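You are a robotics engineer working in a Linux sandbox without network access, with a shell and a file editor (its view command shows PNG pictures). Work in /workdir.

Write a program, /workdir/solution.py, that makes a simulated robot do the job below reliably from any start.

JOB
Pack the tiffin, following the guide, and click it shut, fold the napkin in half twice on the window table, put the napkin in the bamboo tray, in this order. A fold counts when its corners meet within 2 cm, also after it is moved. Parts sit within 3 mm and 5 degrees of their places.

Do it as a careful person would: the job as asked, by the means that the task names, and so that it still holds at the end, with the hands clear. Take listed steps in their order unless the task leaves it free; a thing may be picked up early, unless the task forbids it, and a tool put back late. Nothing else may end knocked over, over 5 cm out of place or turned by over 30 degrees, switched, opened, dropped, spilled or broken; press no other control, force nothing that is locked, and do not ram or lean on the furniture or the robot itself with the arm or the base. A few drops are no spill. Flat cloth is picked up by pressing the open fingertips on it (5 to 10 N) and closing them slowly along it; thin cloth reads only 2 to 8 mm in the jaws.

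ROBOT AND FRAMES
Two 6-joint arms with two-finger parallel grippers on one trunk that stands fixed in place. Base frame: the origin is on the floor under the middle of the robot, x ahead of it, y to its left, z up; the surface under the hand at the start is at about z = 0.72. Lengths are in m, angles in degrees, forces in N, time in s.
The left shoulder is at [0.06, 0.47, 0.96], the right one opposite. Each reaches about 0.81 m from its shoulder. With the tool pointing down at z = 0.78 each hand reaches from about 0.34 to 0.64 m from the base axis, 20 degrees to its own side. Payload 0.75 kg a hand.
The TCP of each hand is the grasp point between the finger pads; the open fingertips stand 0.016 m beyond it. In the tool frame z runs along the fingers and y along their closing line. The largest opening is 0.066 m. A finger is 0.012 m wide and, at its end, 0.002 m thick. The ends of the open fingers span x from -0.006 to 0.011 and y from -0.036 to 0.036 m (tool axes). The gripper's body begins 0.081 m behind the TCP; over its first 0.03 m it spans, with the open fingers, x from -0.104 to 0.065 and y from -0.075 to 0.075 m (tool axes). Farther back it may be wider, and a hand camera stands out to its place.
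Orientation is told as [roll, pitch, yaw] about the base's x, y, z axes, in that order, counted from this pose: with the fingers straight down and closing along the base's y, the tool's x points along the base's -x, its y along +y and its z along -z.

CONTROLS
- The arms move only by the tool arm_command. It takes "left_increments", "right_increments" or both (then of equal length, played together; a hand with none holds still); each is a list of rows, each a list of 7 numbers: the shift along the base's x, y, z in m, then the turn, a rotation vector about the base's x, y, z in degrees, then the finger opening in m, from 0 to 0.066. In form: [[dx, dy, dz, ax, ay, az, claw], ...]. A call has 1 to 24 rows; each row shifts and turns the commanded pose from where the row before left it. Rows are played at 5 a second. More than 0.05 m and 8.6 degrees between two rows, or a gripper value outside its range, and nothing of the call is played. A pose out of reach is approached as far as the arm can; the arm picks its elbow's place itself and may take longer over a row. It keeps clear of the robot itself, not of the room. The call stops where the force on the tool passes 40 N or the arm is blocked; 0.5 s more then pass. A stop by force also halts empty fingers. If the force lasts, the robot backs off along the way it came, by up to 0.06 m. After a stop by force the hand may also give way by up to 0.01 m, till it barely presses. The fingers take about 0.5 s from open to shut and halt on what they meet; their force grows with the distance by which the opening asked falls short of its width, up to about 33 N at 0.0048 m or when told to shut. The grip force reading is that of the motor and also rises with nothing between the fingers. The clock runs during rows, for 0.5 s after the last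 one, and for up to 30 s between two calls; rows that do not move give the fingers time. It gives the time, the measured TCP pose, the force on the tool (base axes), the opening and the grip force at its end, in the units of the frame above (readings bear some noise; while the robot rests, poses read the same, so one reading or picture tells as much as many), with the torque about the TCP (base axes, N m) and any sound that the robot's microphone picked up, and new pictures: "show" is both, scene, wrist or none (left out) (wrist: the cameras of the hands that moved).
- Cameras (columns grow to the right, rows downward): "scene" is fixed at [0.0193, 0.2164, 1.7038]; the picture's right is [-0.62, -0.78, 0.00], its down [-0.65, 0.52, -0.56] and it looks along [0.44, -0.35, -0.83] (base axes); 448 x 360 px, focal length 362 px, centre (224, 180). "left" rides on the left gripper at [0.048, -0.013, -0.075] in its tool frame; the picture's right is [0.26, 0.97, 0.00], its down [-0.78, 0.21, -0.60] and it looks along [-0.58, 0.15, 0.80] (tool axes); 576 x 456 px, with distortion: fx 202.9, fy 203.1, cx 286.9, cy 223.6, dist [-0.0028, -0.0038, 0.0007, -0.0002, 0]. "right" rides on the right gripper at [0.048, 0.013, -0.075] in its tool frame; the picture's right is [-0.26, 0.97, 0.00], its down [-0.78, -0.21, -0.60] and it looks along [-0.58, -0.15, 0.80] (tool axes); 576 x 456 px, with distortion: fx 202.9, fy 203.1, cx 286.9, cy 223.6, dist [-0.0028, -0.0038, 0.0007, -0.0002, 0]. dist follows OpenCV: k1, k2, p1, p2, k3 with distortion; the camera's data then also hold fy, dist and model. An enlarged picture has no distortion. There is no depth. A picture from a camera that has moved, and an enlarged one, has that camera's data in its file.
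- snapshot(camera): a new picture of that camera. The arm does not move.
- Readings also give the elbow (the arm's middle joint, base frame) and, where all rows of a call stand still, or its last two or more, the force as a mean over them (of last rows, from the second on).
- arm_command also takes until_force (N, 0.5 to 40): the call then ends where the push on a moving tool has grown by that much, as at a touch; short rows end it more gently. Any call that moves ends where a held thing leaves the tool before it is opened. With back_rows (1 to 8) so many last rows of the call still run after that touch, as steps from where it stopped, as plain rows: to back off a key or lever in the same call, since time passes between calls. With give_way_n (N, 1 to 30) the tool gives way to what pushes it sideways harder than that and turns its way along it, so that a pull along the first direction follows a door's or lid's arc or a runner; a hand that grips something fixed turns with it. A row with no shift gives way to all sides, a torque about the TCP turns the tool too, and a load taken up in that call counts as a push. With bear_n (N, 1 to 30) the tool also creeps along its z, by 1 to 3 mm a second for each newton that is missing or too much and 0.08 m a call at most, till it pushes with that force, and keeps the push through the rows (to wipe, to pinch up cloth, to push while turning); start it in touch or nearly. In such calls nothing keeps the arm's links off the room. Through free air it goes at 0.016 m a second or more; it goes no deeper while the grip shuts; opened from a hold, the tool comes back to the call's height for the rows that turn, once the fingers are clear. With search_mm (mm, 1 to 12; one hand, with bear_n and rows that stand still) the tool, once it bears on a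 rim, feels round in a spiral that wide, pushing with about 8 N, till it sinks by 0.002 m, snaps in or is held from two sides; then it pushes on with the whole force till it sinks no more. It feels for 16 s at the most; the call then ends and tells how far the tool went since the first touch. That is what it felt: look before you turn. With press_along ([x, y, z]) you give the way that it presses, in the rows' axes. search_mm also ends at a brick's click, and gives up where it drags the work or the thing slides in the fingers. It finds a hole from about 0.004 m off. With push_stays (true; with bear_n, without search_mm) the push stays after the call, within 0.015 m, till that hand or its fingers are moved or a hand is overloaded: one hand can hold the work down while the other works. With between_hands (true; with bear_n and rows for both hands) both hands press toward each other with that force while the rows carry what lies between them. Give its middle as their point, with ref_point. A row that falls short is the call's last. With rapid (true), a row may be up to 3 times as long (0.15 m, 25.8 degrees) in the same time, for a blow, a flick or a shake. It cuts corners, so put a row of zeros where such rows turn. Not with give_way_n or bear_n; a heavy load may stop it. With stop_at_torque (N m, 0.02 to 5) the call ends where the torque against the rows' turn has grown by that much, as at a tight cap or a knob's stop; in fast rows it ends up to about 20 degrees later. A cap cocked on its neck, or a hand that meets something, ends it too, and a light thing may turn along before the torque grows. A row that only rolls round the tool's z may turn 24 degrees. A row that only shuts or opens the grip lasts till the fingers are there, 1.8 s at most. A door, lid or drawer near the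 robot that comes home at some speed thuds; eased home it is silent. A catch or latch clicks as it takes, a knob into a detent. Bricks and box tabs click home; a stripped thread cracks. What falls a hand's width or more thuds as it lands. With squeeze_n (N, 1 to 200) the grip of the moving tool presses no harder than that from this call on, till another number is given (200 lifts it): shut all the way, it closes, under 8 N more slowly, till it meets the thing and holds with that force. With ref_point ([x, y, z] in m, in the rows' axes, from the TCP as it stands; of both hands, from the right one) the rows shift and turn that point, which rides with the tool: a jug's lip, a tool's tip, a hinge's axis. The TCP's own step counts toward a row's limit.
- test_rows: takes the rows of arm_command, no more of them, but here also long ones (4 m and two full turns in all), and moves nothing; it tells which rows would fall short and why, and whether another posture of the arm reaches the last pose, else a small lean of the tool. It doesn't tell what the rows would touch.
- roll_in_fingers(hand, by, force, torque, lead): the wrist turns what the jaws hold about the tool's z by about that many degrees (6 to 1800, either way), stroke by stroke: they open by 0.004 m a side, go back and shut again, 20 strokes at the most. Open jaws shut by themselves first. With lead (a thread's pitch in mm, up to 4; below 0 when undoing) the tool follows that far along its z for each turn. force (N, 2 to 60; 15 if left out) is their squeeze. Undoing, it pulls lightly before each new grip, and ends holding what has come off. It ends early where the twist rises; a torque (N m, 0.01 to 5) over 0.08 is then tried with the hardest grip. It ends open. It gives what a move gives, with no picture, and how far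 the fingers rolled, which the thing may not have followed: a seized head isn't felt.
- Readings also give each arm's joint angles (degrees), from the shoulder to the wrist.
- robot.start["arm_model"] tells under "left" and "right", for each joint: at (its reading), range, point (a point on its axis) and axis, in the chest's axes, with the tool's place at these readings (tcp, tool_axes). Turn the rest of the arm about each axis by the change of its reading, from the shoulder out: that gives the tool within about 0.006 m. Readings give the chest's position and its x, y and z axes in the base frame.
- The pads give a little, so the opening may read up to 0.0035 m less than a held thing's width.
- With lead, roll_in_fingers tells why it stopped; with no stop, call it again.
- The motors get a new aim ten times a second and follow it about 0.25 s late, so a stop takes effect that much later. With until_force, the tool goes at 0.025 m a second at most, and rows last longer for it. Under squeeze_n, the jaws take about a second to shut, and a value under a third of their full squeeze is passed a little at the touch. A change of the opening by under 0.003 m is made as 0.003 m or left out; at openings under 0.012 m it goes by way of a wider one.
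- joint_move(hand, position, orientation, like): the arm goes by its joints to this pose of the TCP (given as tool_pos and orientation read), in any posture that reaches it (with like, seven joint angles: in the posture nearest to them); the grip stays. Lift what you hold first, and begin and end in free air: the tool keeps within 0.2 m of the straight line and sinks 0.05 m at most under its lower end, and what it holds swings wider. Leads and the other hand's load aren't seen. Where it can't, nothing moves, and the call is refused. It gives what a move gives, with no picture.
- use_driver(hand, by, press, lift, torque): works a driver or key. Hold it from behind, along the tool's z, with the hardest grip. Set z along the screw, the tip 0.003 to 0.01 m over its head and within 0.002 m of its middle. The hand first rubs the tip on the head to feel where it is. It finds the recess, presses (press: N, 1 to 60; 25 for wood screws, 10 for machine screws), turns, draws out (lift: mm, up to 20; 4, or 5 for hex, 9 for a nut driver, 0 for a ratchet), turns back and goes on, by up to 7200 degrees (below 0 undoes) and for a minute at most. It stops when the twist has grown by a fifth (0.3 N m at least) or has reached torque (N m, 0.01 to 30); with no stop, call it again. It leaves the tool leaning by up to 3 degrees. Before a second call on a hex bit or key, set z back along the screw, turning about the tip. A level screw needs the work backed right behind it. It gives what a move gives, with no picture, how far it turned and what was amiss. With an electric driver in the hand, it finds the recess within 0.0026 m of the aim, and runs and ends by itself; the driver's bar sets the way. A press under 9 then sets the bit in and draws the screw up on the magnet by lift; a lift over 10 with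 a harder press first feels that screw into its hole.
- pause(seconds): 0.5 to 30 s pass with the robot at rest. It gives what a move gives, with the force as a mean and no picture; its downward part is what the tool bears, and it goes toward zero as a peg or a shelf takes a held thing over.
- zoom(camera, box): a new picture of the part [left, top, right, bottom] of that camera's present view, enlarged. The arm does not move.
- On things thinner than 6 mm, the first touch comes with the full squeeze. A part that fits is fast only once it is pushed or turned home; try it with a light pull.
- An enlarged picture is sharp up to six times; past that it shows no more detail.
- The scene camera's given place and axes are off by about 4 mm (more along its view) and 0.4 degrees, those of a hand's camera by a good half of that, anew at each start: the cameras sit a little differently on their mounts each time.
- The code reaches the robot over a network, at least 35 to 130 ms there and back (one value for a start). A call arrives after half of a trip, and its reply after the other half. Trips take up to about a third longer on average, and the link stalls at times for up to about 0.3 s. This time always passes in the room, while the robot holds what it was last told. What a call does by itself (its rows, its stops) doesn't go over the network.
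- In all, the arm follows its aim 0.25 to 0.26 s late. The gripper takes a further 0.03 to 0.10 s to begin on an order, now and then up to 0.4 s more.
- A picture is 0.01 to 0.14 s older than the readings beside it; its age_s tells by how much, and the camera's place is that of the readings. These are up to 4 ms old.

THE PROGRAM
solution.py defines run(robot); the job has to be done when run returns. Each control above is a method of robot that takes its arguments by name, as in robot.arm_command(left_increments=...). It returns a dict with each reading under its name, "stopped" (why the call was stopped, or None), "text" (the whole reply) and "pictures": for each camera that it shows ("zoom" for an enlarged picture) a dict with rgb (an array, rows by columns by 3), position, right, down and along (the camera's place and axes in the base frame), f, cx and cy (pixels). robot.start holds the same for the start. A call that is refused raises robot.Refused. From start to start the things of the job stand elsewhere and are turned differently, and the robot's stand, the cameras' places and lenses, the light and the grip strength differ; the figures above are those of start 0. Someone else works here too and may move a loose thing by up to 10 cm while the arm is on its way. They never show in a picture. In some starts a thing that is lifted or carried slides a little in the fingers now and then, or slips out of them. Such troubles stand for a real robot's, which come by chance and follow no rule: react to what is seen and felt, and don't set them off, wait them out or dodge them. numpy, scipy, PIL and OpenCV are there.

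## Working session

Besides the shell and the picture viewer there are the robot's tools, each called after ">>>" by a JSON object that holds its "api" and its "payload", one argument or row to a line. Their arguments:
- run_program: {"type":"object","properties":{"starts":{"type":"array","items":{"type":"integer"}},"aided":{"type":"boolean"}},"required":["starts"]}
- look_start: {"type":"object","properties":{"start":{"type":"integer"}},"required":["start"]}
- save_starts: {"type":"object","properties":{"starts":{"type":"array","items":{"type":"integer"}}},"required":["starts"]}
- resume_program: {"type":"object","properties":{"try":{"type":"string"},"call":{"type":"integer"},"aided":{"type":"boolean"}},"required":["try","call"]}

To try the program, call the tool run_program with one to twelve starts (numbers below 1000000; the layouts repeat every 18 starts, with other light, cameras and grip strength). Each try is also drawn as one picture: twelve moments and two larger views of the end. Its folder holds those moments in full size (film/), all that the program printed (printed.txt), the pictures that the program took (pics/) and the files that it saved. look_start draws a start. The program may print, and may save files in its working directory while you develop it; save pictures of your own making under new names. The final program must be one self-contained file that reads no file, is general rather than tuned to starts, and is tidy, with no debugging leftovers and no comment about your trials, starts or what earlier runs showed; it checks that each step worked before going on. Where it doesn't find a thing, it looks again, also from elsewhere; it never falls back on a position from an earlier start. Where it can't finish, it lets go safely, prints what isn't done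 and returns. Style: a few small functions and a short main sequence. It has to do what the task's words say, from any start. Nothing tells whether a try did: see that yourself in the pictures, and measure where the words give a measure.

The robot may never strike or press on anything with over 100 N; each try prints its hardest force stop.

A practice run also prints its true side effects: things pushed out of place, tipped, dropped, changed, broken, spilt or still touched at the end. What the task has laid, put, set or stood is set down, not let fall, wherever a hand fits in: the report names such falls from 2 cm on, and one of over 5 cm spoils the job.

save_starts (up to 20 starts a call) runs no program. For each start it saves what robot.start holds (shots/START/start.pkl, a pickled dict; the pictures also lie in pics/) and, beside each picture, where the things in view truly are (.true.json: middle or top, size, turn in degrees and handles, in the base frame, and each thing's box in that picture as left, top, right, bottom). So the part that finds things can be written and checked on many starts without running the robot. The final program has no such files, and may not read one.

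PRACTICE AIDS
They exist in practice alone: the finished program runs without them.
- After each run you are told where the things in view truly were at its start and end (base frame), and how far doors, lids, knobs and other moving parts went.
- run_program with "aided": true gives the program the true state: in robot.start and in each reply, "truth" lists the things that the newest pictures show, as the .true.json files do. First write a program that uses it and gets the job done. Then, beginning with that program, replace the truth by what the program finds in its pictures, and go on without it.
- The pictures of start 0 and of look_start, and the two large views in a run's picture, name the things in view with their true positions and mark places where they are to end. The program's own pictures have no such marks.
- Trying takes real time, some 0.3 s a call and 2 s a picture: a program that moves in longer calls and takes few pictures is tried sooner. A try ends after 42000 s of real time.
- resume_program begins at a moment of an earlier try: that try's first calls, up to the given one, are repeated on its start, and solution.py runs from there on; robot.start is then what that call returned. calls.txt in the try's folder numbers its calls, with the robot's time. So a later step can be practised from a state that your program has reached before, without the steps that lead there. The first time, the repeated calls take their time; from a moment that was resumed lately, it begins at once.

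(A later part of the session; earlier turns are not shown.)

>>> {"api": "run_program", "payload": {
  "starts": [213,212,53,207,56,217],
  "aided": true
}}

```text
start 213: the program ran to its end; ended at 160 s after 154 calls; force stops 0; side effects: none; picture: runs/178_start213/film.png
truly, at the start (base frame, m): yellow rice tin middle [0.58, -0.415, 0.752], turned -90.0 degrees; roti roll middle [0.344, -0.415, 0.739], turned 0.0 degrees; roti roll middle [0.404, -0.443, 0.739], turned 84.0 degrees; roti roll middle [0.464, -0.415, 0.739], turned 0.0 degrees; laddoo sweet middle [0.631, -0.101, 0.737], turned -37.0 degrees; laddoo sweet middle [0.551, -0.28, 0.747], turned -90.0 degrees; laddoo sweet middle [0.547, -0.199, 0.747], turned -94.0 degrees; laddoo sweet middle [0.606, -0.213, 0.747], turned -109.0 degrees; red tiffin tin middle [0.385, -0.552, 0.752], turned -90.0 degrees; green tiffin tin middle [0.47, -0.678, 0.755], turned -90.0 degrees; tiffin lid middle [0.57, -0.565, 0.744], turned -90.0 degrees; napkin middle [0.506, 0.154, 0.72], its own corners [[0.379, 0.297, 0.721], [0.364, 0.037, 0.721], [0.626, 0.018, 0.721], [0.641, 0.277, 0.722]], 100% lying open; tray top [0.41, -0.215, 0.733], turned 88.0 degrees; bamboo tray middle [0.41, -0.215, 0.739], turned 88.0 degrees; blue board middle [0.485, -0.44, 0.724], turned -90.0 degrees
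truly, at the end (base frame, m): yellow rice tin middle [0.58, -0.415, 0.752], turned -90.0 degrees; roti roll middle [0.344, -0.415, 0.739], turned 0.0 degrees; roti roll middle [0.404, -0.443, 0.739], turned 84.0 degrees; roti roll middle [0.464, -0.415, 0.739], turned 0.0 degrees; laddoo sweet middle [0.631, -0.101, 0.737], turned -37.0 degrees; laddoo sweet middle [0.551, -0.28, 0.747], turned -90.0 degrees; laddoo sweet middle [0.547, -0.199, 0.747], turned -94.0 degrees; laddoo sweet middle [0.606, -0.213, 0.747], turned -109.0 degrees; red tiffin tin middle [0.385, -0.552, 0.752], turned -90.0 degrees; green tiffin tin middle [0.47, -0.678, 0.755], turned -90.0 degrees; tiffin lid middle [0.57, -0.565, 0.744], turned -90.0 degrees; napkin middle [0.506, 0.154, 0.72], its own corners [[0.379, 0.297, 0.721], [0.364, 0.037, 0.721], [0.626, 0.018, 0.721], [0.641, 0.277, 0.722]], 100% lying open; window table top [0.655, -0.4, 0.72], turned -90.0 degrees; blue board middle [0.485, -0.44, 0.724], turned -90.0 degrees; tiffin guide middle [0.79, -0.431, 0.853], turned -86.0 degrees; bamboo tray middle [0.41, -0.215, 0.739], turned 88.0 degrees
041266221246 mean 1.02 max 3.0 | 466062663166 mean 1.28 max 3.6 | [[0, -63, -26, 10, 9, 3], [21, 62, 10, 2, 0, -2]]

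start 212: the program ran to its end; ended at 158 s after 165 calls; force stops 0; side effects: none; picture: runs/178_start212/film.png
truly, at the start (base frame, m): yellow rice tin middle [0.58, -0.415, 0.752], turned -90.0 degrees; roti roll middle [0.344, -0.415, 0.739], turned 0.0 degrees; roti roll middle [0.401, -0.389, 0.739], turned -39.0 degrees; roti roll middle [0.464, -0.415, 0.739], turned 0.0 degrees; laddoo sweet middle [0.551, -0.205, 0.747], turned -90.0 degrees; laddoo sweet middle [0.551, -0.28, 0.747], turned -90.0 degrees; laddoo sweet middle [0.622, -0.187, 0.747], turned -172.0 degrees; laddoo sweet middle [0.607, -0.252, 0.747], turned 122.0 degrees; red tiffin tin middle [0.385, -0.552, 0.752], turned -90.0 degrees; green tiffin tin middle [0.47, -0.678, 0.755], turned -90.0 degrees; tiffin lid middle [0.57, -0.565, 0.744], turned -90.0 degrees; napkin middle [0.516, 0.141, 0.72], its own corners [[0.357, 0.246, 0.721], [0.407, -0.009, 0.721], [0.666, 0.039, 0.721], [0.615, 0.294, 0.722]], 100% lying open; window table top [0.655, -0.4, 0.72], turned -90.0 degrees; tray top [0.417, -0.242, 0.733], turned -90.0 degrees; bamboo tray middle [0.417, -0.242, 0.739], turned -90.0 degrees; blue board middle [0.485, -0.44, 0.724], turned -90.0 degrees
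truly, at the end (base frame, m): yellow rice tin middle [0.58, -0.415, 0.752], turned -90.0 degrees; roti roll middle [0.344, -0.415, 0.739], turned 0.0 degrees; roti roll middle [0.401, -0.389, 0.739], turned -39.0 degrees; roti roll middle [0.464, -0.415, 0.739], turned 0.0 degrees; laddoo sweet middle [0.551, -0.205, 0.747], turned -90.0 degrees; laddoo sweet middle [0.551, -0.28, 0.747], turned -90.0 degrees; laddoo sweet middle [0.622, -0.187, 0.747], turned -172.0 degrees; laddoo sweet middle [0.607, -0.252, 0.747], turned 122.0 degrees; red tiffin tin middle [0.385, -0.552, 0.752], turned -90.0 degrees; green tiffin tin middle [0.47, -0.678, 0.755], turned -90.0 degrees; tiffin lid middle [0.57, -0.565, 0.744], turned -90.0 degrees; napkin middle [0.516, 0.141, 0.72], its own corners [[0.357, 0.246, 0.721], [0.407, -0.009, 0.721], [0.666, 0.039, 0.721], [0.615, 0.294, 0.722]], 100% lying open; window table top [0.655, -0.4, 0.72], turned -90.0 degrees; tray top [0.417, -0.242, 0.733], turned -90.0 degrees; blue board middle [0.485, -0.44, 0.724], turned -90.0 degrees; tiffin guide middle [0.8, -0.497, 0.853], turned -82.0 degrees
063161364406 mean 0.96 max 2.5 | 615166466641 mean 1.83 max 3.2 | [[7, -69, -24, 10, 13, -9], [14, 72, 6, 9, 4, -13]]

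start 53: the program ran to its end; ended at 188 s after 196 calls; force stops 0; side effects: none; picture: runs/178_start53/film.png
truly, at the start (base frame, m): yellow rice tin middle [0.53, -0.465, 0.752], turned -90.0 degrees; roti roll middle [0.294, -0.465, 0.739], turned 0.0 degrees; roti roll middle [0.354, -0.465, 0.739], turned 0.0 degrees; roti roll middle [0.414, -0.465, 0.739], turned 0.0 degrees; laddoo sweet middle [0.501, -0.255, 0.747], turned -90.0 degrees; laddoo sweet middle [0.497, -0.363, 0.747], turned 170.0 degrees; laddoo sweet middle [0.578, -0.21, 0.747], turned 98.0 degrees; laddoo sweet middle [0.572, -0.277, 0.747], turned 101.0 degrees; red tiffin tin middle [0.335, -0.602, 0.752], turned -90.0 degrees; green tiffin tin middle [0.42, -0.728, 0.755], turned -90.0 degrees; tiffin lid middle [0.52, -0.615, 0.744], turned -90.0 degrees; napkin middle [0.355, 0.082, 0.72], its own corners [[0.226, 0.223, 0.721], [0.214, -0.037, 0.721], [0.477, -0.052, 0.721], [0.488, 0.207, 0.722]], 100% lying open; window table top [0.605, -0.45, 0.72], turned -90.0 degrees; tray top [0.367, -0.292, 0.733], turned -90.0 degrees; bamboo tray middle [0.367, -0.292, 0.739], turned -90.0 degrees; blue board middle [0.435, -0.49, 0.724], turned -90.0 degrees
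truly, at the end (base frame, m): yellow rice tin middle [0.53, -0.465, 0.752], turned -90.0 degrees; roti roll middle [0.294, -0.465, 0.739], turned 0.0 degrees; roti roll middle [0.354, -0.465, 0.739], turned 0.0 degrees; roti roll middle [0.414, -0.465, 0.739], turned 0.0 degrees; laddoo sweet middle [0.501, -0.255, 0.747], turned -90.0 degrees; laddoo sweet middle [0.497, -0.363, 0.747], turned 170.0 degrees; laddoo sweet middle [0.578, -0.21, 0.747], turned 98.0 degrees; laddoo sweet middle [0.572, -0.277, 0.747], turned 101.0 degrees; red tiffin tin middle [0.335, -0.602, 0.752], turned -90.0 degrees; green tiffin tin middle [0.42, -0.728, 0.755], turned -90.0 degrees; tiffin lid middle [0.52, -0.615, 0.744], turned -90.0 degrees; napkin middle [0.355, 0.082, 0.72], its own corners [[0.226, 0.223, 0.721], [0.214, -0.037, 0.721], [0.477, -0.052, 0.721], [0.488, 0.207, 0.722]], 100% lying open; window table top [0.605, -0.45, 0.72], turned -90.0 degrees; tray top [0.367, -0.292, 0.733], turned -90.0 degrees; tiffin guide middle [0.738, -0.356, 0.853], turned -94.0 degrees; blue board middle [0.435, -0.49, 0.724], turned -90.0 degrees
654236664636 mean 0.98 max 2.1 | 661666666666 mean 2.64 max 8.0 | [[-1, -66, 0, 5, 8, 3], [3, 42, 36, -1, -19, -2]]

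start 207: the program ran to its end; ended at 181 s after 183 calls; force stops 0; side effects: none; picture: runs/178_start207/film.png
truly, at the start (base frame, m): yellow rice tin middle [0.588, -0.419, 0.752], turned 166.0 degrees; roti roll middle [0.339, -0.383, 0.739], turned 4.0 degrees; roti roll middle [0.42, -0.393, 0.739], turned -10.0 degrees; roti roll middle [0.466, -0.408, 0.739], turned 0.0 degrees; laddoo sweet middle [0.704, -0.14, 0.736], turned 84.0 degrees; laddoo sweet middle [0.553, -0.273, 0.747], turned -90.0 degrees; laddoo sweet middle [0.622, -0.199, 0.747], turned -90.0 degrees; laddoo sweet middle [0.64, -0.269, 0.747], turned -55.0 degrees; red tiffin tin middle [0.385, -0.544, 0.752], turned -90.0 degrees; green tiffin tin middle [0.47, -0.671, 0.755], turned -90.0 degrees; tiffin lid middle [0.57, -0.559, 0.744], turned -90.0 degrees; napkin middle [0.445, 0.154, 0.72], its own corners [[0.348, 0.318, 0.721], [0.282, 0.067, 0.721], [0.536, -0.003, 0.721], [0.601, 0.249, 0.722]], 100% lying open; window table top [0.655, -0.4, 0.72], turned -90.0 degrees; tray top [0.419, -0.235, 0.733], turned -90.0 degrees; bamboo tray middle [0.419, -0.235, 0.739], turned -90.0 degrees; blue board middle [0.486, -0.433, 0.724], turned -90.0 degrees
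truly, at the end (base frame, m): yellow rice tin middle [0.588, -0.419, 0.752], turned 166.0 degrees; roti roll middle [0.339, -0.383, 0.739], turned 4.0 degrees; roti roll middle [0.42, -0.393, 0.739], turned -10.0 degrees; roti roll middle [0.466, -0.408, 0.739], turned 0.0 degrees; laddoo sweet middle [0.704, -0.14, 0.736], turned 84.0 degrees; laddoo sweet middle [0.553, -0.273, 0.747], turned -90.0 degrees; laddoo sweet middle [0.622, -0.199, 0.747], turned -90.0 degrees; laddoo sweet middle [0.64, -0.269, 0.747], turned -55.0 degrees; red tiffin tin middle [0.385, -0.544, 0.752], turned -90.0 degrees; green tiffin tin middle [0.47, -0.671, 0.755], turned -90.0 degrees; tiffin lid middle [0.57, -0.559, 0.744], turned -90.0 degrees; napkin middle [0.445, 0.154, 0.72], its own corners [[0.348, 0.318, 0.721], [0.282, 0.067, 0.721], [0.536, -0.003, 0.721], [0.601, 0.249, 0.722]], 100% lying open; window table top [0.655, -0.4, 0.72], turned -90.0 degrees; tray top [0.419, -0.235, 0.733], turned -90.0 degrees; blue board middle [0.486, -0.433, 0.724], turned -90.0 degrees; tiffin guide middle [0.795, -0.444, 0.853], turned -87.0 degrees
615261612623 mean 0.75 max 1.6 | 366666634666 mean 2.37 max 6.9 | [[-15, -60, 14, 13, 11, 18], [20, 47, 6, 4, -6, -6]]

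start 56: the program ran to its end; ended at 157 s after 161 calls; force stops 0; side effects: none; picture: runs/178_start56/film.png
truly, at the start (base frame, m): yellow rice tin middle [0.575, -0.418, 0.752], turned -91.0 degrees; roti roll middle [0.344, -0.376, 0.739], turned 93.0 degrees; roti roll middle [0.358, -0.438, 0.739], turned -47.0 degrees; roti roll middle [0.462, -0.429, 0.739], turned -76.0 degrees; laddoo sweet middle [0.642, -0.199, 0.747], turned -9.0 degrees; laddoo sweet middle [0.55, -0.282, 0.747], turned -91.0 degrees; laddoo sweet middle [0.647, -0.094, 0.736], turned -139.0 degrees; laddoo sweet middle [0.645, -0.27, 0.747], turned 7.0 degrees; red tiffin tin middle [0.377, -0.55, 0.752], turned -91.0 degrees; green tiffin tin middle [0.459, -0.678, 0.755], turned -91.0 degrees; tiffin lid middle [0.561, -0.568, 0.744], turned -91.0 degrees; napkin middle [0.445, 0.134, 0.72], its own corners [[0.276, 0.224, 0.721], [0.351, -0.025, 0.721], [0.604, 0.047, 0.721], [0.529, 0.296, 0.722]], 100% lying open; tray top [0.417, -0.241, 0.733], turned -91.0 degrees; bamboo tray middle [0.417, -0.241, 0.739], turned -91.0 degrees; blue board middle [0.48, -0.441, 0.724], turned -91.0 degrees
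truly, at the end (base frame, m): yellow rice tin middle [0.575, -0.418, 0.752], turned -91.0 degrees; roti roll middle [0.344, -0.376, 0.739], turned 93.0 degrees; roti roll middle [0.358, -0.438, 0.739], turned -47.0 degrees; roti roll middle [0.462, -0.429, 0.739], turned -76.0 degrees; laddoo sweet middle [0.642, -0.199, 0.747], turned -9.0 degrees; laddoo sweet middle [0.55, -0.282, 0.747], turned -91.0 degrees; laddoo sweet middle [0.647, -0.094, 0.736], turned -139.0 degrees; laddoo sweet middle [0.645, -0.27, 0.747], turned 7.0 degrees; red tiffin tin middle [0.377, -0.55, 0.752], turned -91.0 degrees; green tiffin tin middle [0.459, -0.678, 0.755], turned -91.0 degrees; tiffin lid middle [0.561, -0.568, 0.744], turned -91.0 degrees; napkin middle [0.445, 0.134, 0.72], its own corners [[0.276, 0.224, 0.721], [0.351, -0.025, 0.721], [0.604, 0.047, 0.721], [0.529, 0.296, 0.722]], 100% lying open; tray top [0.417, -0.241, 0.733], turned -91.0 degrees; blue board middle [0.48, -0.441, 0.724], turned -91.0 degrees; tiffin guide middle [0.818, -0.36, 0.853], turned -98.0 degrees; bamboo tray middle [0.417, -0.241, 0.739], turned -91.0 degrees
262332261113 mean 0.75 max 1.7 | 364664666664 mean 1.29 max 3.1 | [[-14, -68, -26, 7, -6, -4], [15, 55, -34, 3, -11, -21]]

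start 217: the program ran to its end; ended at 154 s after 158 calls; force stops 0; side effects: none; picture: runs/178_start217/film.png
truly, at the start (base frame, m): yellow rice tin middle [0.578, -0.411, 0.752], turned -90.0 degrees; roti roll middle [0.342, -0.412, 0.739], turned 0.0 degrees; roti roll middle [0.402, -0.412, 0.739], turned 0.0 degrees; roti roll middle [0.455, -0.423, 0.739], turned 15.0 degrees; laddoo sweet middle [0.549, -0.202, 0.747], turned -90.0 degrees; laddoo sweet middle [0.549, -0.277, 0.747], turned -90.0 degrees; laddoo sweet middle [0.625, -0.17, 0.747], turned -158.0 degrees; laddoo sweet middle [0.641, -0.254, 0.747], turned -134.0 degrees; red tiffin tin middle [0.383, -0.549, 0.752], turned -90.0 degrees; green tiffin tin middle [0.469, -0.675, 0.755], turned -90.0 degrees; tiffin lid middle [0.568, -0.562, 0.744], turned -90.0 degrees; napkin middle [0.452, 0.172, 0.72], its own corners [[0.339, 0.326, 0.721], [0.299, 0.069, 0.721], [0.558, 0.025, 0.721], [0.598, 0.282, 0.722]], 100% lying open; tray top [0.415, -0.239, 0.733], turned -90.0 degrees; blue board middle [0.483, -0.437, 0.724], turned -90.0 degrees; bamboo tray middle [0.415, -0.239, 0.739], turned -90.0 degrees
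truly, at the end (base frame, m): yellow rice tin middle [0.578, -0.411, 0.752], turned -90.0 degrees; roti roll middle [0.342, -0.412, 0.739], turned 0.0 degrees; roti roll middle [0.402, -0.412, 0.739], turned 0.0 degrees; roti roll middle [0.455, -0.423, 0.739], turned 15.0 degrees; laddoo sweet middle [0.549, -0.202, 0.747], turned -90.0 degrees; laddoo sweet middle [0.549, -0.277, 0.747], turned -90.0 degrees; laddoo sweet middle [0.625, -0.17, 0.747], turned -158.0 degrees; laddoo sweet middle [0.641, -0.254, 0.747], turned -134.0 degrees; red tiffin tin middle [0.383, -0.549, 0.752], turned -90.0 degrees; green tiffin tin middle [0.469, -0.675, 0.755], turned -90.0 degrees; tiffin lid middle [0.568, -0.562, 0.744], turned -90.0 degrees; napkin middle [0.452, 0.172, 0.72], its own corners [[0.339, 0.326, 0.721], [0.299, 0.069, 0.721], [0.558, 0.025, 0.721], [0.598, 0.282, 0.722]], 100% lying open; window table top [0.655, -0.4, 0.72], turned -90.0 degrees; tray top [0.415, -0.239, 0.733], turned -90.0 degrees; blue board middle [0.483, -0.437, 0.724], turned -90.0 degrees; tiffin guide middle [0.82, -0.383, 0.853], turned -100.0 degrees
411266262220 mean 0.85 max 2.0 | 641066636666 mean 2.53 max 7.5 | [[-16, -67, -6, -2, 1, 5], [15, 32, -43, -5, -7, -3]]
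```

```bash
cd /workdir && cp old/20_arm_176.py src/20_arm.py && cat > t76.py <<'EOF'
def run(robot):
    d=Dev(robot); R=d.R; park(d.L); G=[8]
    def rows(path,self=R):
        last, rows = self.q, []
        pos, rot, _ = self.forward(last + self.lead)
        for q in path:
            self.lead = np.clip(self.lead + G[0] * (q - last), -self.FRICTION, self.FRICTION)
            p, r, _ = self.forward(q + self.lead)
            shift, spin = limited(p - pos, 0.049), limited(turn_between(rot, r), 0.148)
            rows.append([*shift, *np.degrees(spin), self.opening])
            last, pos, rot = q, pos + shift, turn(spin) @ rot
        return rows, last + self.lead
    R.rows=rows
    def move(pos,rot,step,within,var):
        G[0]=8; R.follow(R.line(pos,rot,step))
        for k in range(6):
            if np.linalg.norm(R.pos-pos)<within: return k
            e=R.trace([(pos,rot)])[0]-R.q
            G[0]={'A':8,'B':(4,3,2,1,1,1)[k],'C':np.where(e*R.lead>0,8,1.0),'D':2,'E':1,'F':(8,2,1,1,.5,.5)[k]}[var]
            R.follow(R.line(pos,rot,step))
        return 6
    for var in 'BCDEF':
        E=[];C=[]
        for x,y in [(.58,-.41),(.36,-.45),(.55,-.2),(.58,-.39),(.47,-.65),(.56,-.43)]:
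            p=P(x,y,.9); rot=hand_pose(0); move(p+.03*UP,rot,.03,.002,var)
            for dz,w,st in((0,.001,.012),(-.012,.0008,.005)):
                C.append(move(p+dz*UP,rot,st,w,var)); E.append(np.linalg.norm(R.pos-p-dz*UP))
        print(var,''.join(map(str,C)),'mean %.2f max %.1f'%(1e3*np.mean(E),1e3*max(E)))
EOF
cat t_common.py t_h.py t_tif.py t76.py > t.py; ./build.sh t.py
```

```text
(no output)
```

>>> {"api": "run_program", "payload": {
  "starts": [213,212,53],
  "aided": true
}}

```text
start 213: the program ran to its end; ended at 366 s after 351 calls; force stops 0; side effects: none; picture: runs/179_start213/film.png
truly, at the start (base frame, m): yellow rice tin middle [0.58, -0.415, 0.752], turned -90.0 degrees; roti roll middle [0.344, -0.415, 0.739], turned 0.0 degrees; roti roll middle [0.404, -0.443, 0.739], turned 84.0 degrees; roti roll middle [0.464, -0.415, 0.739], turned 0.0 degrees; laddoo sweet middle [0.631, -0.101, 0.737], turned -37.0 degrees; laddoo sweet middle [0.551, -0.28, 0.747], turned -90.0 degrees; laddoo sweet middle [0.547, -0.199, 0.747], turned -94.0 degrees; laddoo sweet middle [0.606, -0.213, 0.747], turned -109.0 degrees; red tiffin tin middle [0.385, -0.552, 0.752], turned -90.0 degrees; green tiffin tin middle [0.47, -0.678, 0.755], turned -90.0 degrees; tiffin lid middle [0.57, -0.565, 0.744], turned -90.0 degrees; napkin middle [0.506, 0.154, 0.72], its own corners [[0.379, 0.297, 0.721], [0.364, 0.037, 0.721], [0.626, 0.018, 0.721], [0.641, 0.277, 0.722]], 100% lying open; tray top [0.41, -0.215, 0.733], turned 88.0 degrees; bamboo tray middle [0.41, -0.215, 0.739], turned 88.0 degrees; blue board middle [0.485, -0.44, 0.724], turned -90.0 degrees
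truly, at the end (base frame, m): yellow rice tin middle [0.58, -0.415, 0.752], turned -90.0 degrees; roti roll middle [0.344, -0.415, 0.739], turned 0.0 degrees; roti roll middle [0.404, -0.443, 0.739], turned 84.0 degrees; roti roll middle [0.464, -0.415, 0.739], turned 0.0 degrees; laddoo sweet middle [0.631, -0.101, 0.737], turned -37.0 degrees; laddoo sweet middle [0.551, -0.28, 0.747], turned -90.0 degrees; laddoo sweet middle [0.547, -0.199, 0.747], turned -94.0 degrees; laddoo sweet middle [0.606, -0.213, 0.747], turned -109.0 degrees; red tiffin tin middle [0.385, -0.552, 0.752], turned -90.0 degrees; green tiffin tin middle [0.47, -0.678, 0.755], turned -90.0 degrees; tiffin lid middle [0.57, -0.565, 0.744], turned -90.0 degrees; napkin middle [0.506, 0.154, 0.72], its own corners [[0.379, 0.297, 0.721], [0.364, 0.037, 0.721], [0.626, 0.018, 0.721], [0.641, 0.277, 0.722]], 100% lying open; window table top [0.655, -0.4, 0.72], turned -90.0 degrees; blue board middle [0.485, -0.44, 0.724], turned -90.0 degrees; tiffin guide middle [0.79, -0.431, 0.853], turned -86.0 degrees; bamboo tray middle [0.41, -0.215, 0.739], turned 88.0 degrees
B 261156261261 mean 1.12 max 2.3
C 632266334261 mean 0.94 max 3.7
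D 613156111351 mean 0.83 max 1.9
E 423016242226 mean 0.77 max 2.5
F 613322102446 mean 0.86 max 2.5

start 212: the program ran to its end; ended at 370 s after 387 calls; force stops 0; side effects: none; picture: runs/179_start212/film.png
truly, at the start (base frame, m): yellow rice tin middle [0.58, -0.415, 0.752], turned -90.0 degrees; roti roll middle [0.344, -0.415, 0.739], turned 0.0 degrees; roti roll middle [0.401, -0.389, 0.739], turned -39.0 degrees; roti roll middle [0.464, -0.415, 0.739], turned 0.0 degrees; laddoo sweet middle [0.551, -0.205, 0.747], turned -90.0 degrees; laddoo sweet middle [0.551, -0.28, 0.747], turned -90.0 degrees; laddoo sweet middle [0.622, -0.187, 0.747], turned -172.0 degrees; laddoo sweet middle [0.607, -0.252, 0.747], turned 122.0 degrees; red tiffin tin middle [0.385, -0.552, 0.752], turned -90.0 degrees; green tiffin tin middle [0.47, -0.678, 0.755], turned -90.0 degrees; tiffin lid middle [0.57, -0.565, 0.744], turned -90.0 degrees; napkin middle [0.516, 0.141, 0.72], its own corners [[0.357, 0.246, 0.721], [0.407, -0.009, 0.721], [0.666, 0.039, 0.721], [0.615, 0.294, 0.722]], 100% lying open; window table top [0.655, -0.4, 0.72], turned -90.0 degrees; tray top [0.417, -0.242, 0.733], turned -90.0 degrees; bamboo tray middle [0.417, -0.242, 0.739], turned -90.0 degrees; blue board middle [0.485, -0.44, 0.724], turned -90.0 degrees
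truly, at the end (base frame, m): yellow rice tin middle [0.58, -0.415, 0.752], turned -90.0 degrees; roti roll middle [0.344, -0.415, 0.739], turned 0.0 degrees; roti roll middle [0.401, -0.389, 0.739], turned -39.0 degrees; roti roll middle [0.464, -0.415, 0.739], turned 0.0 degrees; laddoo sweet middle [0.551, -0.205, 0.747], turned -90.0 degrees; laddoo sweet middle [0.551, -0.28, 0.747], turned -90.0 degrees; laddoo sweet middle [0.622, -0.187, 0.747], turned -172.0 degrees; laddoo sweet middle [0.607, -0.252, 0.747], turned 122.0 degrees; red tiffin tin middle [0.385, -0.552, 0.752], turned -90.0 degrees; green tiffin tin middle [0.47, -0.678, 0.755], turned -90.0 degrees; tiffin lid middle [0.57, -0.565, 0.744], turned -90.0 degrees; napkin middle [0.516, 0.141, 0.72], its own corners [[0.357, 0.246, 0.721], [0.407, -0.009, 0.721], [0.666, 0.039, 0.721], [0.615, 0.294, 0.722]], 100% lying open; window table top [0.655, -0.4, 0.72], turned -90.0 degrees; tray top [0.417, -0.242, 0.733], turned -90.0 degrees; blue board middle [0.485, -0.44, 0.724], turned -90.0 degrees; tiffin guide middle [0.8, -0.497, 0.853], turned -82.0 degrees
B 051206561056 mean 0.97 max 3.0
C 600665462456 mean 1.28 max 3.7
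D 532466223163 mean 0.88 max 1.7
E 660666466256 mean 1.36 max 3.8
F 460012622326 mean 1.29 max 4.6

start 53: the program ran to its end; ended at 378 s after 381 calls; force stops 0; side effects: none; picture: runs/179_start53/film.png
truly, at the start (base frame, m): yellow rice tin middle [0.53, -0.465, 0.752], turned -90.0 degrees; roti roll middle [0.294, -0.465, 0.739], turned 0.0 degrees; roti roll middle [0.354, -0.465, 0.739], turned 0.0 degrees; roti roll middle [0.414, -0.465, 0.739], turned 0.0 degrees; laddoo sweet middle [0.501, -0.255, 0.747], turned -90.0 degrees; laddoo sweet middle [0.497, -0.363, 0.747], turned 170.0 degrees; laddoo sweet middle [0.578, -0.21, 0.747], turned 98.0 degrees; laddoo sweet middle [0.572, -0.277, 0.747], turned 101.0 degrees; red tiffin tin middle [0.335, -0.602, 0.752], turned -90.0 degrees; green tiffin tin middle [0.42, -0.728, 0.755], turned -90.0 degrees; tiffin lid middle [0.52, -0.615, 0.744], turned -90.0 degrees; napkin middle [0.355, 0.082, 0.72], its own corners [[0.226, 0.223, 0.721], [0.214, -0.037, 0.721], [0.477, -0.052, 0.721], [0.488, 0.207, 0.722]], 100% lying open; window table top [0.605, -0.45, 0.72], turned -90.0 degrees; tray top [0.367, -0.292, 0.733], turned -90.0 degrees; bamboo tray middle [0.367, -0.292, 0.739], turned -90.0 degrees; blue board middle [0.435, -0.49, 0.724], turned -90.0 degrees
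truly, at the end (base frame, m): yellow rice tin middle [0.53, -0.465, 0.752], turned -90.0 degrees; roti roll middle [0.294, -0.465, 0.739], turned 0.0 degrees; roti roll middle [0.354, -0.465, 0.739], turned 0.0 degrees; roti roll middle [0.414, -0.465, 0.739], turned 0.0 degrees; laddoo sweet middle [0.501, -0.255, 0.747], turned -90.0 degrees; laddoo sweet middle [0.497, -0.363, 0.747], turned 170.0 degrees; laddoo sweet middle [0.578, -0.21, 0.747], turned 98.0 degrees; laddoo sweet middle [0.572, -0.277, 0.747], turned 101.0 degrees; red tiffin tin middle [0.335, -0.602, 0.752], turned -90.0 degrees; green tiffin tin middle [0.42, -0.728, 0.755], turned -90.0 degrees; tiffin lid middle [0.52, -0.615, 0.744], turned -90.0 degrees; napkin middle [0.355, 0.082, 0.72], its own corners [[0.226, 0.223, 0.721], [0.214, -0.037, 0.721], [0.477, -0.052, 0.721], [0.488, 0.207, 0.722]], 100% lying open; window table top [0.605, -0.45, 0.72], turned -90.0 degrees; tray top [0.367, -0.292, 0.733], turned -90.0 degrees; tiffin guide middle [0.738, -0.356, 0.853], turned -94.0 degrees; blue board middle [0.435, -0.49, 0.724], turned -90.0 degrees
B 003243245456 mean 0.65 max 1.4
C 241366164623 mean 0.75 max 1.6
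D 264163164366 mean 1.38 max 3.3
E 035466362163 mean 0.97 max 2.5
F 662266263526 mean 1.37 max 3.9
```

```bash
cd /workdir && python3 - <<'EOF'
s=open('src/20_arm.py').read()
s=s.replace("""        for _ in range(6 if within else 0):
            if np.linalg.norm(self.pos - pos) < within:""","""        for slack in np.linspace(1, 2, 12 if within else 0):
            if np.linalg.norm(self.pos - pos) < slack * within:""")
s=s.replace("with `within`, correct until the TCP is that near.","with `within`, correct until the TCP is about that near.")
open('src/20_arm.py','w').write(s)
s=open('src/60_tiffin.py').read()
s=s.replace("return *tip_pose(food.pos, inner_pose(food, food.pos, food.yaw, tin)), opening","return *tip_pose(food.pos, hand_pose(wrap(food.yaw, np.pi), 9 * gap(food.pos, tin.pos), outward)), opening")
s=s.replace("""    set_down(bench, seat(tier, base), hold.upright, 0.012, hold.grip.openings[-1], shifts=NUDGE if tier.kind == "lid" else SPIRAL)
""","""    shifts = () if bench.contents(base) and not tier.tries else NUDGE if tier.kind == "lid" else SPIRAL
    tier.tries += 1
    set_down(bench, seat(tier, base), hold.upright, 0.012, hold.grip.openings[-1], shifts=shifts)
""")
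open('src/60_tiffin.py','w').write(s)
s=open('t74.py').read()
s=s.replace("""        if tag=='gripped' and a[0].thing.kind=='lid': Z['lid']=1
        if 'lid' in Z and tag in('held','over','down','open','press'):
            d.T=[o for o in d.T if 'laddoo' not in o['name']]; d.look(); E=errs('laddoo'); d.scene(); E=max(E,errs('laddoo'),key=len); S=np.array(LADDOO_SLOTS)[:,:2]
""","""        if tag=='gripped': Z['k']=k={'lid':'laddoo','green tin':'roti'}.get(a[0].thing.kind); k and print('\\n',a[0].thing.kind,end=' ')
        if tag=='press' and 'heard' in R.reply['text']: print('snap%d'%a[0],end=' ')
        if Z.get('k') and tag in('over','down','open'):
            k=Z['k']; d.T=[o for o in d.T if k not in o['name']]; d.look(); E=errs(k); d.scene(); E=max(E,errs(k),key=len); S=np.array(LADDOO_SLOTS if k=='laddoo' else ROTI_SLOTS)[:,:2]
            y=np.array(d.true('yellow tin')[0]['centre'])
            if tag=='over': Z['y']=y; print('al',mm((d.true(a[0].thing.kind)[0]['centre']-y)[:2]),end=' ')
            elif tag=='open': print('Y',mm((y-Z['y'])[:2]),end=' ')
""")
open('t74.py','w').write(s)
EOF
cat t_common.py t_h.py t_tif.py t74.py > t.py; ./build.sh t.py; DRY=1 timeout 500 python3 dry.py 2 2>&1 | tail -5 | cut -c1-300
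```

```text
[re 28 w24 y-1 l0] [ro 15 w38 y2 l0] [ro 18 w38 y43 l0] [ro 14 w38 y13 l0] [gr 29 w24 y-19 l0] [la 4 w54 y-73 l17] [la 14 w54 y-11 l17] [la 9 w54 y26 l17] TROUBLE the laddoo is not to be found

 t=297 None None
dry ok 299.60000000000053 217
```

>>> {"api": "run_program", "payload": {
  "starts": [213,53,212,217,207,56],
  "aided": true
}}

```text
start 213: the program ran to its end; ended at 783 s after 685 calls; force stops 0; side effects: none; picture: runs/180_start213/film.png
truly, at the start (base frame, m): yellow rice tin middle [0.58, -0.415, 0.752], turned -90.0 degrees; roti roll middle [0.344, -0.415, 0.739], turned 0.0 degrees; roti roll middle [0.404, -0.443, 0.739], turned 84.0 degrees; roti roll middle [0.464, -0.415, 0.739], turned 0.0 degrees; laddoo sweet middle [0.631, -0.101, 0.737], turned -37.0 degrees; laddoo sweet middle [0.551, -0.28, 0.747], turned -90.0 degrees; laddoo sweet middle [0.547, -0.199, 0.747], turned -94.0 degrees; laddoo sweet middle [0.606, -0.213, 0.747], turned -109.0 degrees; red tiffin tin middle [0.385, -0.552, 0.752], turned -90.0 degrees; green tiffin tin middle [0.47, -0.678, 0.755], turned -90.0 degrees; tiffin lid middle [0.57, -0.565, 0.744], turned -90.0 degrees; napkin middle [0.506, 0.154, 0.72], its own corners [[0.379, 0.297, 0.721], [0.364, 0.037, 0.721], [0.626, 0.018, 0.721], [0.641, 0.277, 0.722]], 100% lying open; tray top [0.41, -0.215, 0.733], turned 88.0 degrees; bamboo tray middle [0.41, -0.215, 0.739], turned 88.0 degrees; blue board middle [0.485, -0.44, 0.724], turned -90.0 degrees
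truly, at the end (base frame, m): yellow rice tin middle [0.583, -0.42, 0.752], turned -92.0 degrees; roti roll middle [0.585, -0.397, 0.783], turned -92.0 degrees; laddoo sweet middle [0.565, -0.439, 0.83], turned 140.0 degrees; laddoo sweet middle [0.604, -0.441, 0.831], turned -90.0 degrees; red tiffin tin middle [0.583, -0.42, 0.792], turned -93.0 degrees; green tiffin tin middle [0.583, -0.42, 0.835], turned -86.0 degrees; tiffin lid middle [0.583, -0.42, 0.871], turned -90.0 degrees; napkin middle [0.506, 0.154, 0.72], its own corners [[0.379, 0.297, 0.721], [0.364, 0.037, 0.721], [0.626, 0.018, 0.721], [0.641, 0.277, 0.722]], 100% lying open; tray top [0.41, -0.215, 0.733], turned 88.0 degrees; bamboo tray middle [0.41, -0.215, 0.739], turned 88.0 degrees; blue board middle [0.485, -0.44, 0.724], turned -90.0 degrees
snap16 ro[0,0]=[1,0] ro[-1,0]=[0,0] ro[-1,0]=[1,1] 
 green tin al [3, 1] over 0[1,0]1[0,0]2[1,1] down 0[1,0]1[0,-1] Y [1, 1] open 0[1,0] snap23 la[1,0]=[2,-1] la[1,0]=[0,-1] la[-2,-1]=[0,-2] lala[1,0]=[1,-1] S[-2,0]=[0,-1] S[1,0]=[1,-1] S[0,-1]=[2,-1] S[0,-1]=[0,-2] S[-1,0]=[1,-1] S[0,2]=[1,1] 
 lid al [3, 1] over 0[1,-2]2[1,-2]3[1,1] down 0[2,-2]3[1,0] Y [1, 0] snap23 
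 t=780 [1.0, 0.2, 1.4] [2.1, 1.6, 2.5, 1.6]

start 53: the program ran to its end; ended at 495 s after 430 calls; force stops 0; side effects: none; picture: runs/180_start53/film.png
truly, at the start (base frame, m): yellow rice tin middle [0.53, -0.465, 0.752], turned -90.0 degrees; roti roll middle [0.294, -0.465, 0.739], turned 0.0 degrees; roti roll middle [0.354, -0.465, 0.739], turned 0.0 degrees; roti roll middle [0.414, -0.465, 0.739], turned 0.0 degrees; laddoo sweet middle [0.501, -0.255, 0.747], turned -90.0 degrees; laddoo sweet middle [0.497, -0.363, 0.747], turned 170.0 degrees; laddoo sweet middle [0.578, -0.21, 0.747], turned 98.0 degrees; laddoo sweet middle [0.572, -0.277, 0.747], turned 101.0 degrees; red tiffin tin middle [0.335, -0.602, 0.752], turned -90.0 degrees; green tiffin tin middle [0.42, -0.728, 0.755], turned -90.0 degrees; tiffin lid middle [0.52, -0.615, 0.744], turned -90.0 degrees; napkin middle [0.355, 0.082, 0.72], its own corners [[0.226, 0.223, 0.721], [0.214, -0.037, 0.721], [0.477, -0.052, 0.721], [0.488, 0.207, 0.722]], 100% lying open; window table top [0.605, -0.45, 0.72], turned -90.0 degrees; tray top [0.367, -0.292, 0.733], turned -90.0 degrees; bamboo tray middle [0.367, -0.292, 0.739], turned -90.0 degrees; blue board middle [0.435, -0.49, 0.724], turned -90.0 degrees
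truly, at the end (base frame, m): yellow rice tin middle [0.533, -0.462, 0.752], turned -90.0 degrees; roti roll middle [0.533, -0.484, 0.783], turned -90.0 degrees; roti roll middle [0.533, -0.461, 0.783], turned -90.0 degrees; laddoo sweet middle [0.514, -0.442, 0.831], turned 29.0 degrees; red tiffin tin middle [0.533, -0.462, 0.792], turned -89.0 degrees; green tiffin tin middle [0.533, -0.462, 0.835], turned -90.0 degrees; tiffin lid middle [0.533, -0.462, 0.871], turned -90.0 degrees; napkin middle [0.355, 0.082, 0.72], its own corners [[0.226, 0.223, 0.721], [0.214, -0.037, 0.721], [0.477, -0.052, 0.721], [0.488, 0.207, 0.722]], 100% lying open; tray top [0.367, -0.292, 0.733], turned -90.0 degrees; bamboo tray middle [0.367, -0.292, 0.739], turned -90.0 degrees; blue board middle [0.435, -0.49, 0.724], turned -90.0 degrees
snap16 ro[0,1]=[1,1] ro[0,2]=[-1,1] ro[-1,0]=[-1,0] 
 green tin al [0, -1] over 0[1,1]1[-1,1]2[-1,0] down 1[0,1]2[0,1] Y [0, 0] snap23 la[0,0]=[0,1] la[1,1]=[0,1] la[-1,0]=[0,0] la[1,0]=[0,1] 
 lid al [0, 0] over 0[0,1]1[0,1]2[0,0]3[0,1] down 1[0,1]3[0,1] Y [0, 0] open 1[0,1] snap23 
 t=491 [1.3, 1.6, 1.0] [0.7, 0.7, 0.7, 0.7]

start 212: the program ran to its end; ended at 528 s after 498 calls; force stops 0; side effects: none; picture: runs/180_start212/film.png
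truly, at the start (base frame, m): yellow rice tin middle [0.58, -0.415, 0.752], turned -90.0 degrees; roti roll middle [0.344, -0.415, 0.739], turned 0.0 degrees; roti roll middle [0.401, -0.389, 0.739], turned -39.0 degrees; roti roll middle [0.464, -0.415, 0.739], turned 0.0 degrees; laddoo sweet middle [0.551, -0.205, 0.747], turned -90.0 degrees; laddoo sweet middle [0.551, -0.28, 0.747], turned -90.0 degrees; laddoo sweet middle [0.622, -0.187, 0.747], turned -172.0 degrees; laddoo sweet middle [0.607, -0.252, 0.747], turned 122.0 degrees; red tiffin tin middle [0.385, -0.552, 0.752], turned -90.0 degrees; green tiffin tin middle [0.47, -0.678, 0.755], turned -90.0 degrees; tiffin lid middle [0.57, -0.565, 0.744], turned -90.0 degrees; napkin middle [0.516, 0.141, 0.72], its own corners [[0.357, 0.246, 0.721], [0.407, -0.009, 0.721], [0.666, 0.039, 0.721], [0.615, 0.294, 0.722]], 100% lying open; window table top [0.655, -0.4, 0.72], turned -90.0 degrees; tray top [0.417, -0.242, 0.733], turned -90.0 degrees; bamboo tray middle [0.417, -0.242, 0.739], turned -90.0 degrees; blue board middle [0.485, -0.44, 0.724], turned -90.0 degrees
truly, at the end (base frame, m): yellow rice tin middle [0.581, -0.413, 0.752], turned -90.0 degrees; roti roll middle [0.582, -0.435, 0.783], turned -90.0 degrees; laddoo sweet middle [0.599, -0.433, 0.831], turned -78.0 degrees; red tiffin tin middle [0.581, -0.413, 0.792], turned -90.0 degrees; green tiffin tin middle [0.581, -0.413, 0.835], turned -85.0 degrees; tiffin lid middle [0.581, -0.413, 0.871], turned -94.0 degrees; napkin middle [0.516, 0.141, 0.72], its own corners [[0.357, 0.246, 0.721], [0.407, -0.009, 0.721], [0.666, 0.039, 0.721], [0.615, 0.294, 0.722]], 100% lying open; window table top [0.655, -0.4, 0.72], turned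 -90.0 degrees; tray top [0.417, -0.242, 0.733], turned -90.0 degrees; bamboo tray middle [0.417, -0.242, 0.739], turned -90.0 degrees; blue board middle [0.485, -0.44, 0.724], turned -90.0 degrees
snap16 ro[1,-1]=[0,0] ro[0,1]=[0,2] ro[0,0]=[-2,1] 
 green tin al [0, 0] over 0[0,0]1[0,1]2[-2,1] down 1[1,1]2[-1,1] Y [0, 1] open 1[1,1] snap23 la[-2,1]=[-2,0] S[0,0]=[0,-1] la[-1,-1]=[-1,-1] la[-2,-1]=[-1,-1] la[0,-1]=[0,-1] 
 lid al [-1, 0] over 0[0,-1]1[-1,-1]3[0,-1] down 0[-1,-1]1[-1,-1] Y [-1, 0] open 0[-1,-1] snap23 
 t=525 [0.2, 1.2, 2.2] [1.6, 0.7, 0.7, 1.6]

start 217: the program ran to its end; ended at 503 s after 456 calls; force stops 0; side effects: none; picture: runs/180_start217/film.png
truly, at the start (base frame, m): yellow rice tin middle [0.578, -0.411, 0.752], turned -90.0 degrees; roti roll middle [0.342, -0.412, 0.739], turned 0.0 degrees; roti roll middle [0.402, -0.412, 0.739], turned 0.0 degrees; roti roll middle [0.455, -0.423, 0.739], turned 15.0 degrees; laddoo sweet middle [0.549, -0.202, 0.747], turned -90.0 degrees; laddoo sweet middle [0.549, -0.277, 0.747], turned -90.0 degrees; laddoo sweet middle [0.625, -0.17, 0.747], turned -158.0 degrees; laddoo sweet middle [0.641, -0.254, 0.747], turned -134.0 degrees; red tiffin tin middle [0.383, -0.549, 0.752], turned -90.0 degrees; green tiffin tin middle [0.469, -0.675, 0.755], turned -90.0 degrees; tiffin lid middle [0.568, -0.562, 0.744], turned -90.0 degrees; napkin middle [0.452, 0.172, 0.72], its own corners [[0.339, 0.326, 0.721], [0.299, 0.069, 0.721], [0.558, 0.025, 0.721], [0.598, 0.282, 0.722]], 100% lying open; tray top [0.415, -0.239, 0.733], turned -90.0 degrees; blue board middle [0.483, -0.437, 0.724], turned -90.0 degrees; bamboo tray middle [0.415, -0.239, 0.739], turned -90.0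 degrees
truly, at the end (base frame, m): yellow rice tin middle [0.582, -0.413, 0.752], turned -88.0 degrees; roti roll middle [0.581, -0.39, 0.783], turned -88.0 degrees; roti roll middle [0.583, -0.438, 0.783], turned -88.0 degrees; roti roll middle [0.582, -0.413, 0.783], turned 93.0 degrees; red tiffin tin middle [0.582, -0.413, 0.792], turned -83.0 degrees; green tiffin tin middle [0.582, -0.413, 0.835], turned -84.0 degrees; tiffin lid middle [0.582, -0.413, 0.871], turned -90.0 degrees; napkin middle [0.452, 0.172, 0.72], its own corners [[0.339, 0.326, 0.721], [0.299, 0.069, 0.721], [0.558, 0.025, 0.721], [0.598, 0.282, 0.722]], 100% lying open; tray top [0.415, -0.239, 0.733], turned -90.0 degrees; bamboo tray middle [0.415, -0.239, 0.739], turned -90.0 degrees; blue board middle [0.483, -0.437, 0.724], turned -90.0 degrees
snap23 ro[1,2]=[1,2] S[-1,0]=[0,1] ro[-1,-1]=[0,-1] ro[0,0]=[0,0] 
 green tin al [1, 0] over 0[0,1]1[0,-1]2[0,0] Y [1, 0] snap23 la[1,0]=[2,-1] la[1,0]=[1,0] la[0,-1]=[1,-1] la[1,0]=[0,0] 
 lid al [0, 0] over 0[3,0]1[1,0]2[1,-1]3[0,0] down 0[2,-1]1[1,-1] Y [0, 0] snap16 
 t=500 [0.8, 0.8, 0.0] [1.6, 2.5, 0.7, 0.7]

start 207: the program ran to its end; ended at 712 s after 631 calls; force stops 0; side effects: none; picture: runs/180_start207/film.png
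truly, at the start (base frame, m): yellow rice tin middle [0.588, -0.419, 0.752], turned 166.0 degrees; roti roll middle [0.339, -0.383, 0.739], turned 4.0 degrees; roti roll middle [0.42, -0.393, 0.739], turned -10.0 degrees; roti roll middle [0.466, -0.408, 0.739], turned 0.0 degrees; laddoo sweet middle [0.704, -0.14, 0.736], turned 84.0 degrees; laddoo sweet middle [0.553, -0.273, 0.747], turned -90.0 degrees; laddoo sweet middle [0.622, -0.199, 0.747], turned -90.0 degrees; laddoo sweet middle [0.64, -0.269, 0.747], turned -55.0 degrees; red tiffin tin middle [0.385, -0.544, 0.752], turned -90.0 degrees; green tiffin tin middle [0.47, -0.671, 0.755], turned -90.0 degrees; tiffin lid middle [0.57, -0.559, 0.744], turned -90.0 degrees; napkin middle [0.445, 0.154, 0.72], its own corners [[0.348, 0.318, 0.721], [0.282, 0.067, 0.721], [0.536, -0.003, 0.721], [0.601, 0.249, 0.722]], 100% lying open; window table top [0.655, -0.4, 0.72], turned -90.0 degrees; tray top [0.419, -0.235, 0.733], turned -90.0 degrees; bamboo tray middle [0.419, -0.235, 0.739], turned -90.0 degrees; blue board middle [0.486, -0.433, 0.724], turned -90.0 degrees
truly, at the end (base frame, m): yellow rice tin middle [0.589, -0.417, 0.752], turned 163.0 degrees; roti roll middle [0.591, -0.395, 0.783], turned -93.0 degrees; roti roll middle [0.589, -0.441, 0.783], turned -93.0 degrees; laddoo sweet middle [0.567, -0.435, 0.829], turned -130.0 degrees; laddoo sweet middle [0.608, -0.438, 0.831], turned -161.0 degrees; laddoo sweet middle [0.609, -0.399, 0.831], turned -69.0 degrees; red tiffin tin middle [0.589, -0.417, 0.792], turned -91.0 degrees; green tiffin tin middle [0.589, -0.417, 0.835], turned -91.0 degrees; tiffin lid middle [0.589, -0.417, 0.871], turned -91.0 degrees; napkin middle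 [0.445, 0.154, 0.72], its own corners [[0.348, 0.318, 0.721], [0.282, 0.067, 0.721], [0.536, -0.003, 0.721], [0.601, 0.249, 0.722]], 100% lying open; window table top [0.655, -0.4, 0.72], turned -90.0 degrees; tray top [0.42, -0.235, 0.733], turned -90.0 degrees; bamboo tray middle [0.42, -0.235, 0.739], turned -90.0 degrees; blue board middle [0.486, -0.433, 0.724], turned -90.0 degrees
snap23 ro[3,1]=[3,2] S[1,-1]=[1,-1] ro[1,0]=[1,-1] ro[-1,0]=[1,-1] 
 green tin al [2, -1] over 0[1,-1]1[1,-2]2[1,-1] down 0[1,-1]1[0,-2]2[1,-1] Y [0, 0] open 0[1,-1]1[0,-2] snap23 la[0,-1]=[1,-2] la[1,0]=[1,-1] la[1,-3]=[2,-3] S[0,-1]=[2,-2] lala[3,0]=[2,1] S[-1,0]=[-2,1] S[1,0]=[1,0] 
 lid al [1, -1] over 0[0,-2]1[1,0]2[1,-2]3[-3,1] Y [0, 0] open 0[0,-2]2[1,-2]3[-3,1] snap23 
 t=709 [1.6, 2.1, 1.4] [2.9, 1.6, 1.6, 1.6]

start 56: the program ran to its end; ended at 677 s after 628 calls; force stops 0; side effects: none; picture: runs/180_start56/film.png
truly, at the start (base frame, m): yellow rice tin middle [0.575, -0.418, 0.752], turned -91.0 degrees; roti roll middle [0.344, -0.376, 0.739], turned 93.0 degrees; roti roll middle [0.358, -0.438, 0.739], turned -47.0 degrees; roti roll middle [0.462, -0.429, 0.739], turned -76.0 degrees; laddoo sweet middle [0.642, -0.199, 0.747], turned -9.0 degrees; laddoo sweet middle [0.55, -0.282, 0.747], turned -91.0 degrees; laddoo sweet middle [0.647, -0.094, 0.736], turned -139.0 degrees; laddoo sweet middle [0.645, -0.27, 0.747], turned 7.0 degrees; red tiffin tin middle [0.377, -0.55, 0.752], turned -91.0 degrees; green tiffin tin middle [0.459, -0.678, 0.755], turned -91.0 degrees; tiffin lid middle [0.561, -0.568, 0.744], turned -91.0 degrees; napkin middle [0.445, 0.134, 0.72], its own corners [[0.276, 0.224, 0.721], [0.351, -0.025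, 0.721], [0.604, 0.047, 0.721], [0.529, 0.296, 0.722]], 100% lying open; tray top [0.417, -0.241, 0.733], turned -91.0 degrees; bamboo tray middle [0.417, -0.241, 0.739], turned -91.0 degrees; blue board middle [0.48, -0.441, 0.724], turned -91.0 degrees
truly, at the end (base frame, m): yellow rice tin middle [0.578, -0.417, 0.752], turned -90.0 degrees; roti roll middle [0.577, -0.394, 0.783], turned 90.0 degrees; roti roll middle [0.578, -0.439, 0.783], turned -90.0 degrees; roti roll middle [0.579, -0.417, 0.783], turned -90.0 degrees; laddoo sweet middle [0.559, -0.438, 0.829], turned 55.0 degrees; red tiffin tin middle [0.578, -0.417, 0.792], turned -91.0 degrees; green tiffin tin middle [0.578, -0.417, 0.835], turned -88.0 degrees; tiffin lid middle [0.578, -0.417, 0.871], turned -91.0 degrees; napkin middle [0.445, 0.134, 0.72], its own corners [[0.276, 0.224, 0.721], [0.351, -0.025, 0.721], [0.604, 0.047, 0.721], [0.529, 0.296, 0.722]], 100% lying open; tray top [0.417, -0.241, 0.733], turned -91.0 degrees; bamboo tray middle [0.417, -0.241, 0.739], turned -91.0 degrees; blue board middle [0.48, -0.441, 0.724], turned -91.0 degrees
snap23 ro[-3,0]=[-3,0] S[0,0]=[1,0] ro[-1,-1]=[-2,-1] ro[0,0]=[0,1] 
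 green tin al [1, 1] over 0[0,0]1[-2,-1]2[0,1] down 0[1,0]1[-1,0]2[1,1] Y [0, 1] snap23 la[1,0]=[0,-1] la[8,-11]=[6,-11] S[6,-9]=[6,-10] S[0,0]=[0,0] la[1,0]=[2,0] S[0,1]=[0,1] lala[1,-1]=[0,-1] 
 lid al [0, 0] over 0[0,0]1[0,-1]3[0,-1] down 3[0,-2] Y [1, -1] open 3[1,-2] snap16 
 t=674 [0.5, 1.8, 1.0] [1.6, 0.2, 0.9, 0.9]
```

```bash
cd /workdir && python3 - <<'EOF'
s=open('src/60_tiffin.py').read()
s=s.replace("""    opening, outward = GRIPS[food.kind].openings[-1], bearing(food.pos - tin.pos)
    if food.kind == "roti":
        return *tip_pose(food.pos, hand_pose(wrap(food.yaw, np.pi), 9 * gap(food.pos, tin.pos), outward)), opening
""","""    opening, outward = GRIPS[food.kind].openings[-1], bearing(food.pos - tin.pos)
    if food.kind == "roti":
        return *tip_pose(food.pos, inner_pose(food, food.pos, food.yaw, tin, 0.2)), opening
""")
s=s.replace('''def inner_pose(food, point, yaw, tin):
    """The hand's orientation at a point in a tin: it leans clear of the wall."""''','''def inner_pose(food, point, yaw, tin, roll=0.07):
    """The hand's orientation at a point in a tin: it leans clear of the wall, with a roti only by `roll`."""''')
s=s.replace("hand_pose(wrap(yaw, np.pi), 0.07 * share, outward)","hand_pose(wrap(yaw, np.pi), roll * share, outward)")
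s=s.replace("""# How a tin feels for its seat; the lid, which would tip and jam on a wide round, only gets a nudge.
""","""# How a tin feels for its seat; the lid, which would tip and jam on a wide round, only gets a nudge.
# Both stir the food in the tin below, so over food they are kept for a second attempt.
""")
open('src/60_tiffin.py','w').write(s)
EOF
./final.sh; python3 unused.py; cp solution.py old/final_181.py
```

```text
0
1865 solution.py
undefined []
unused globals []
long 6 163
```

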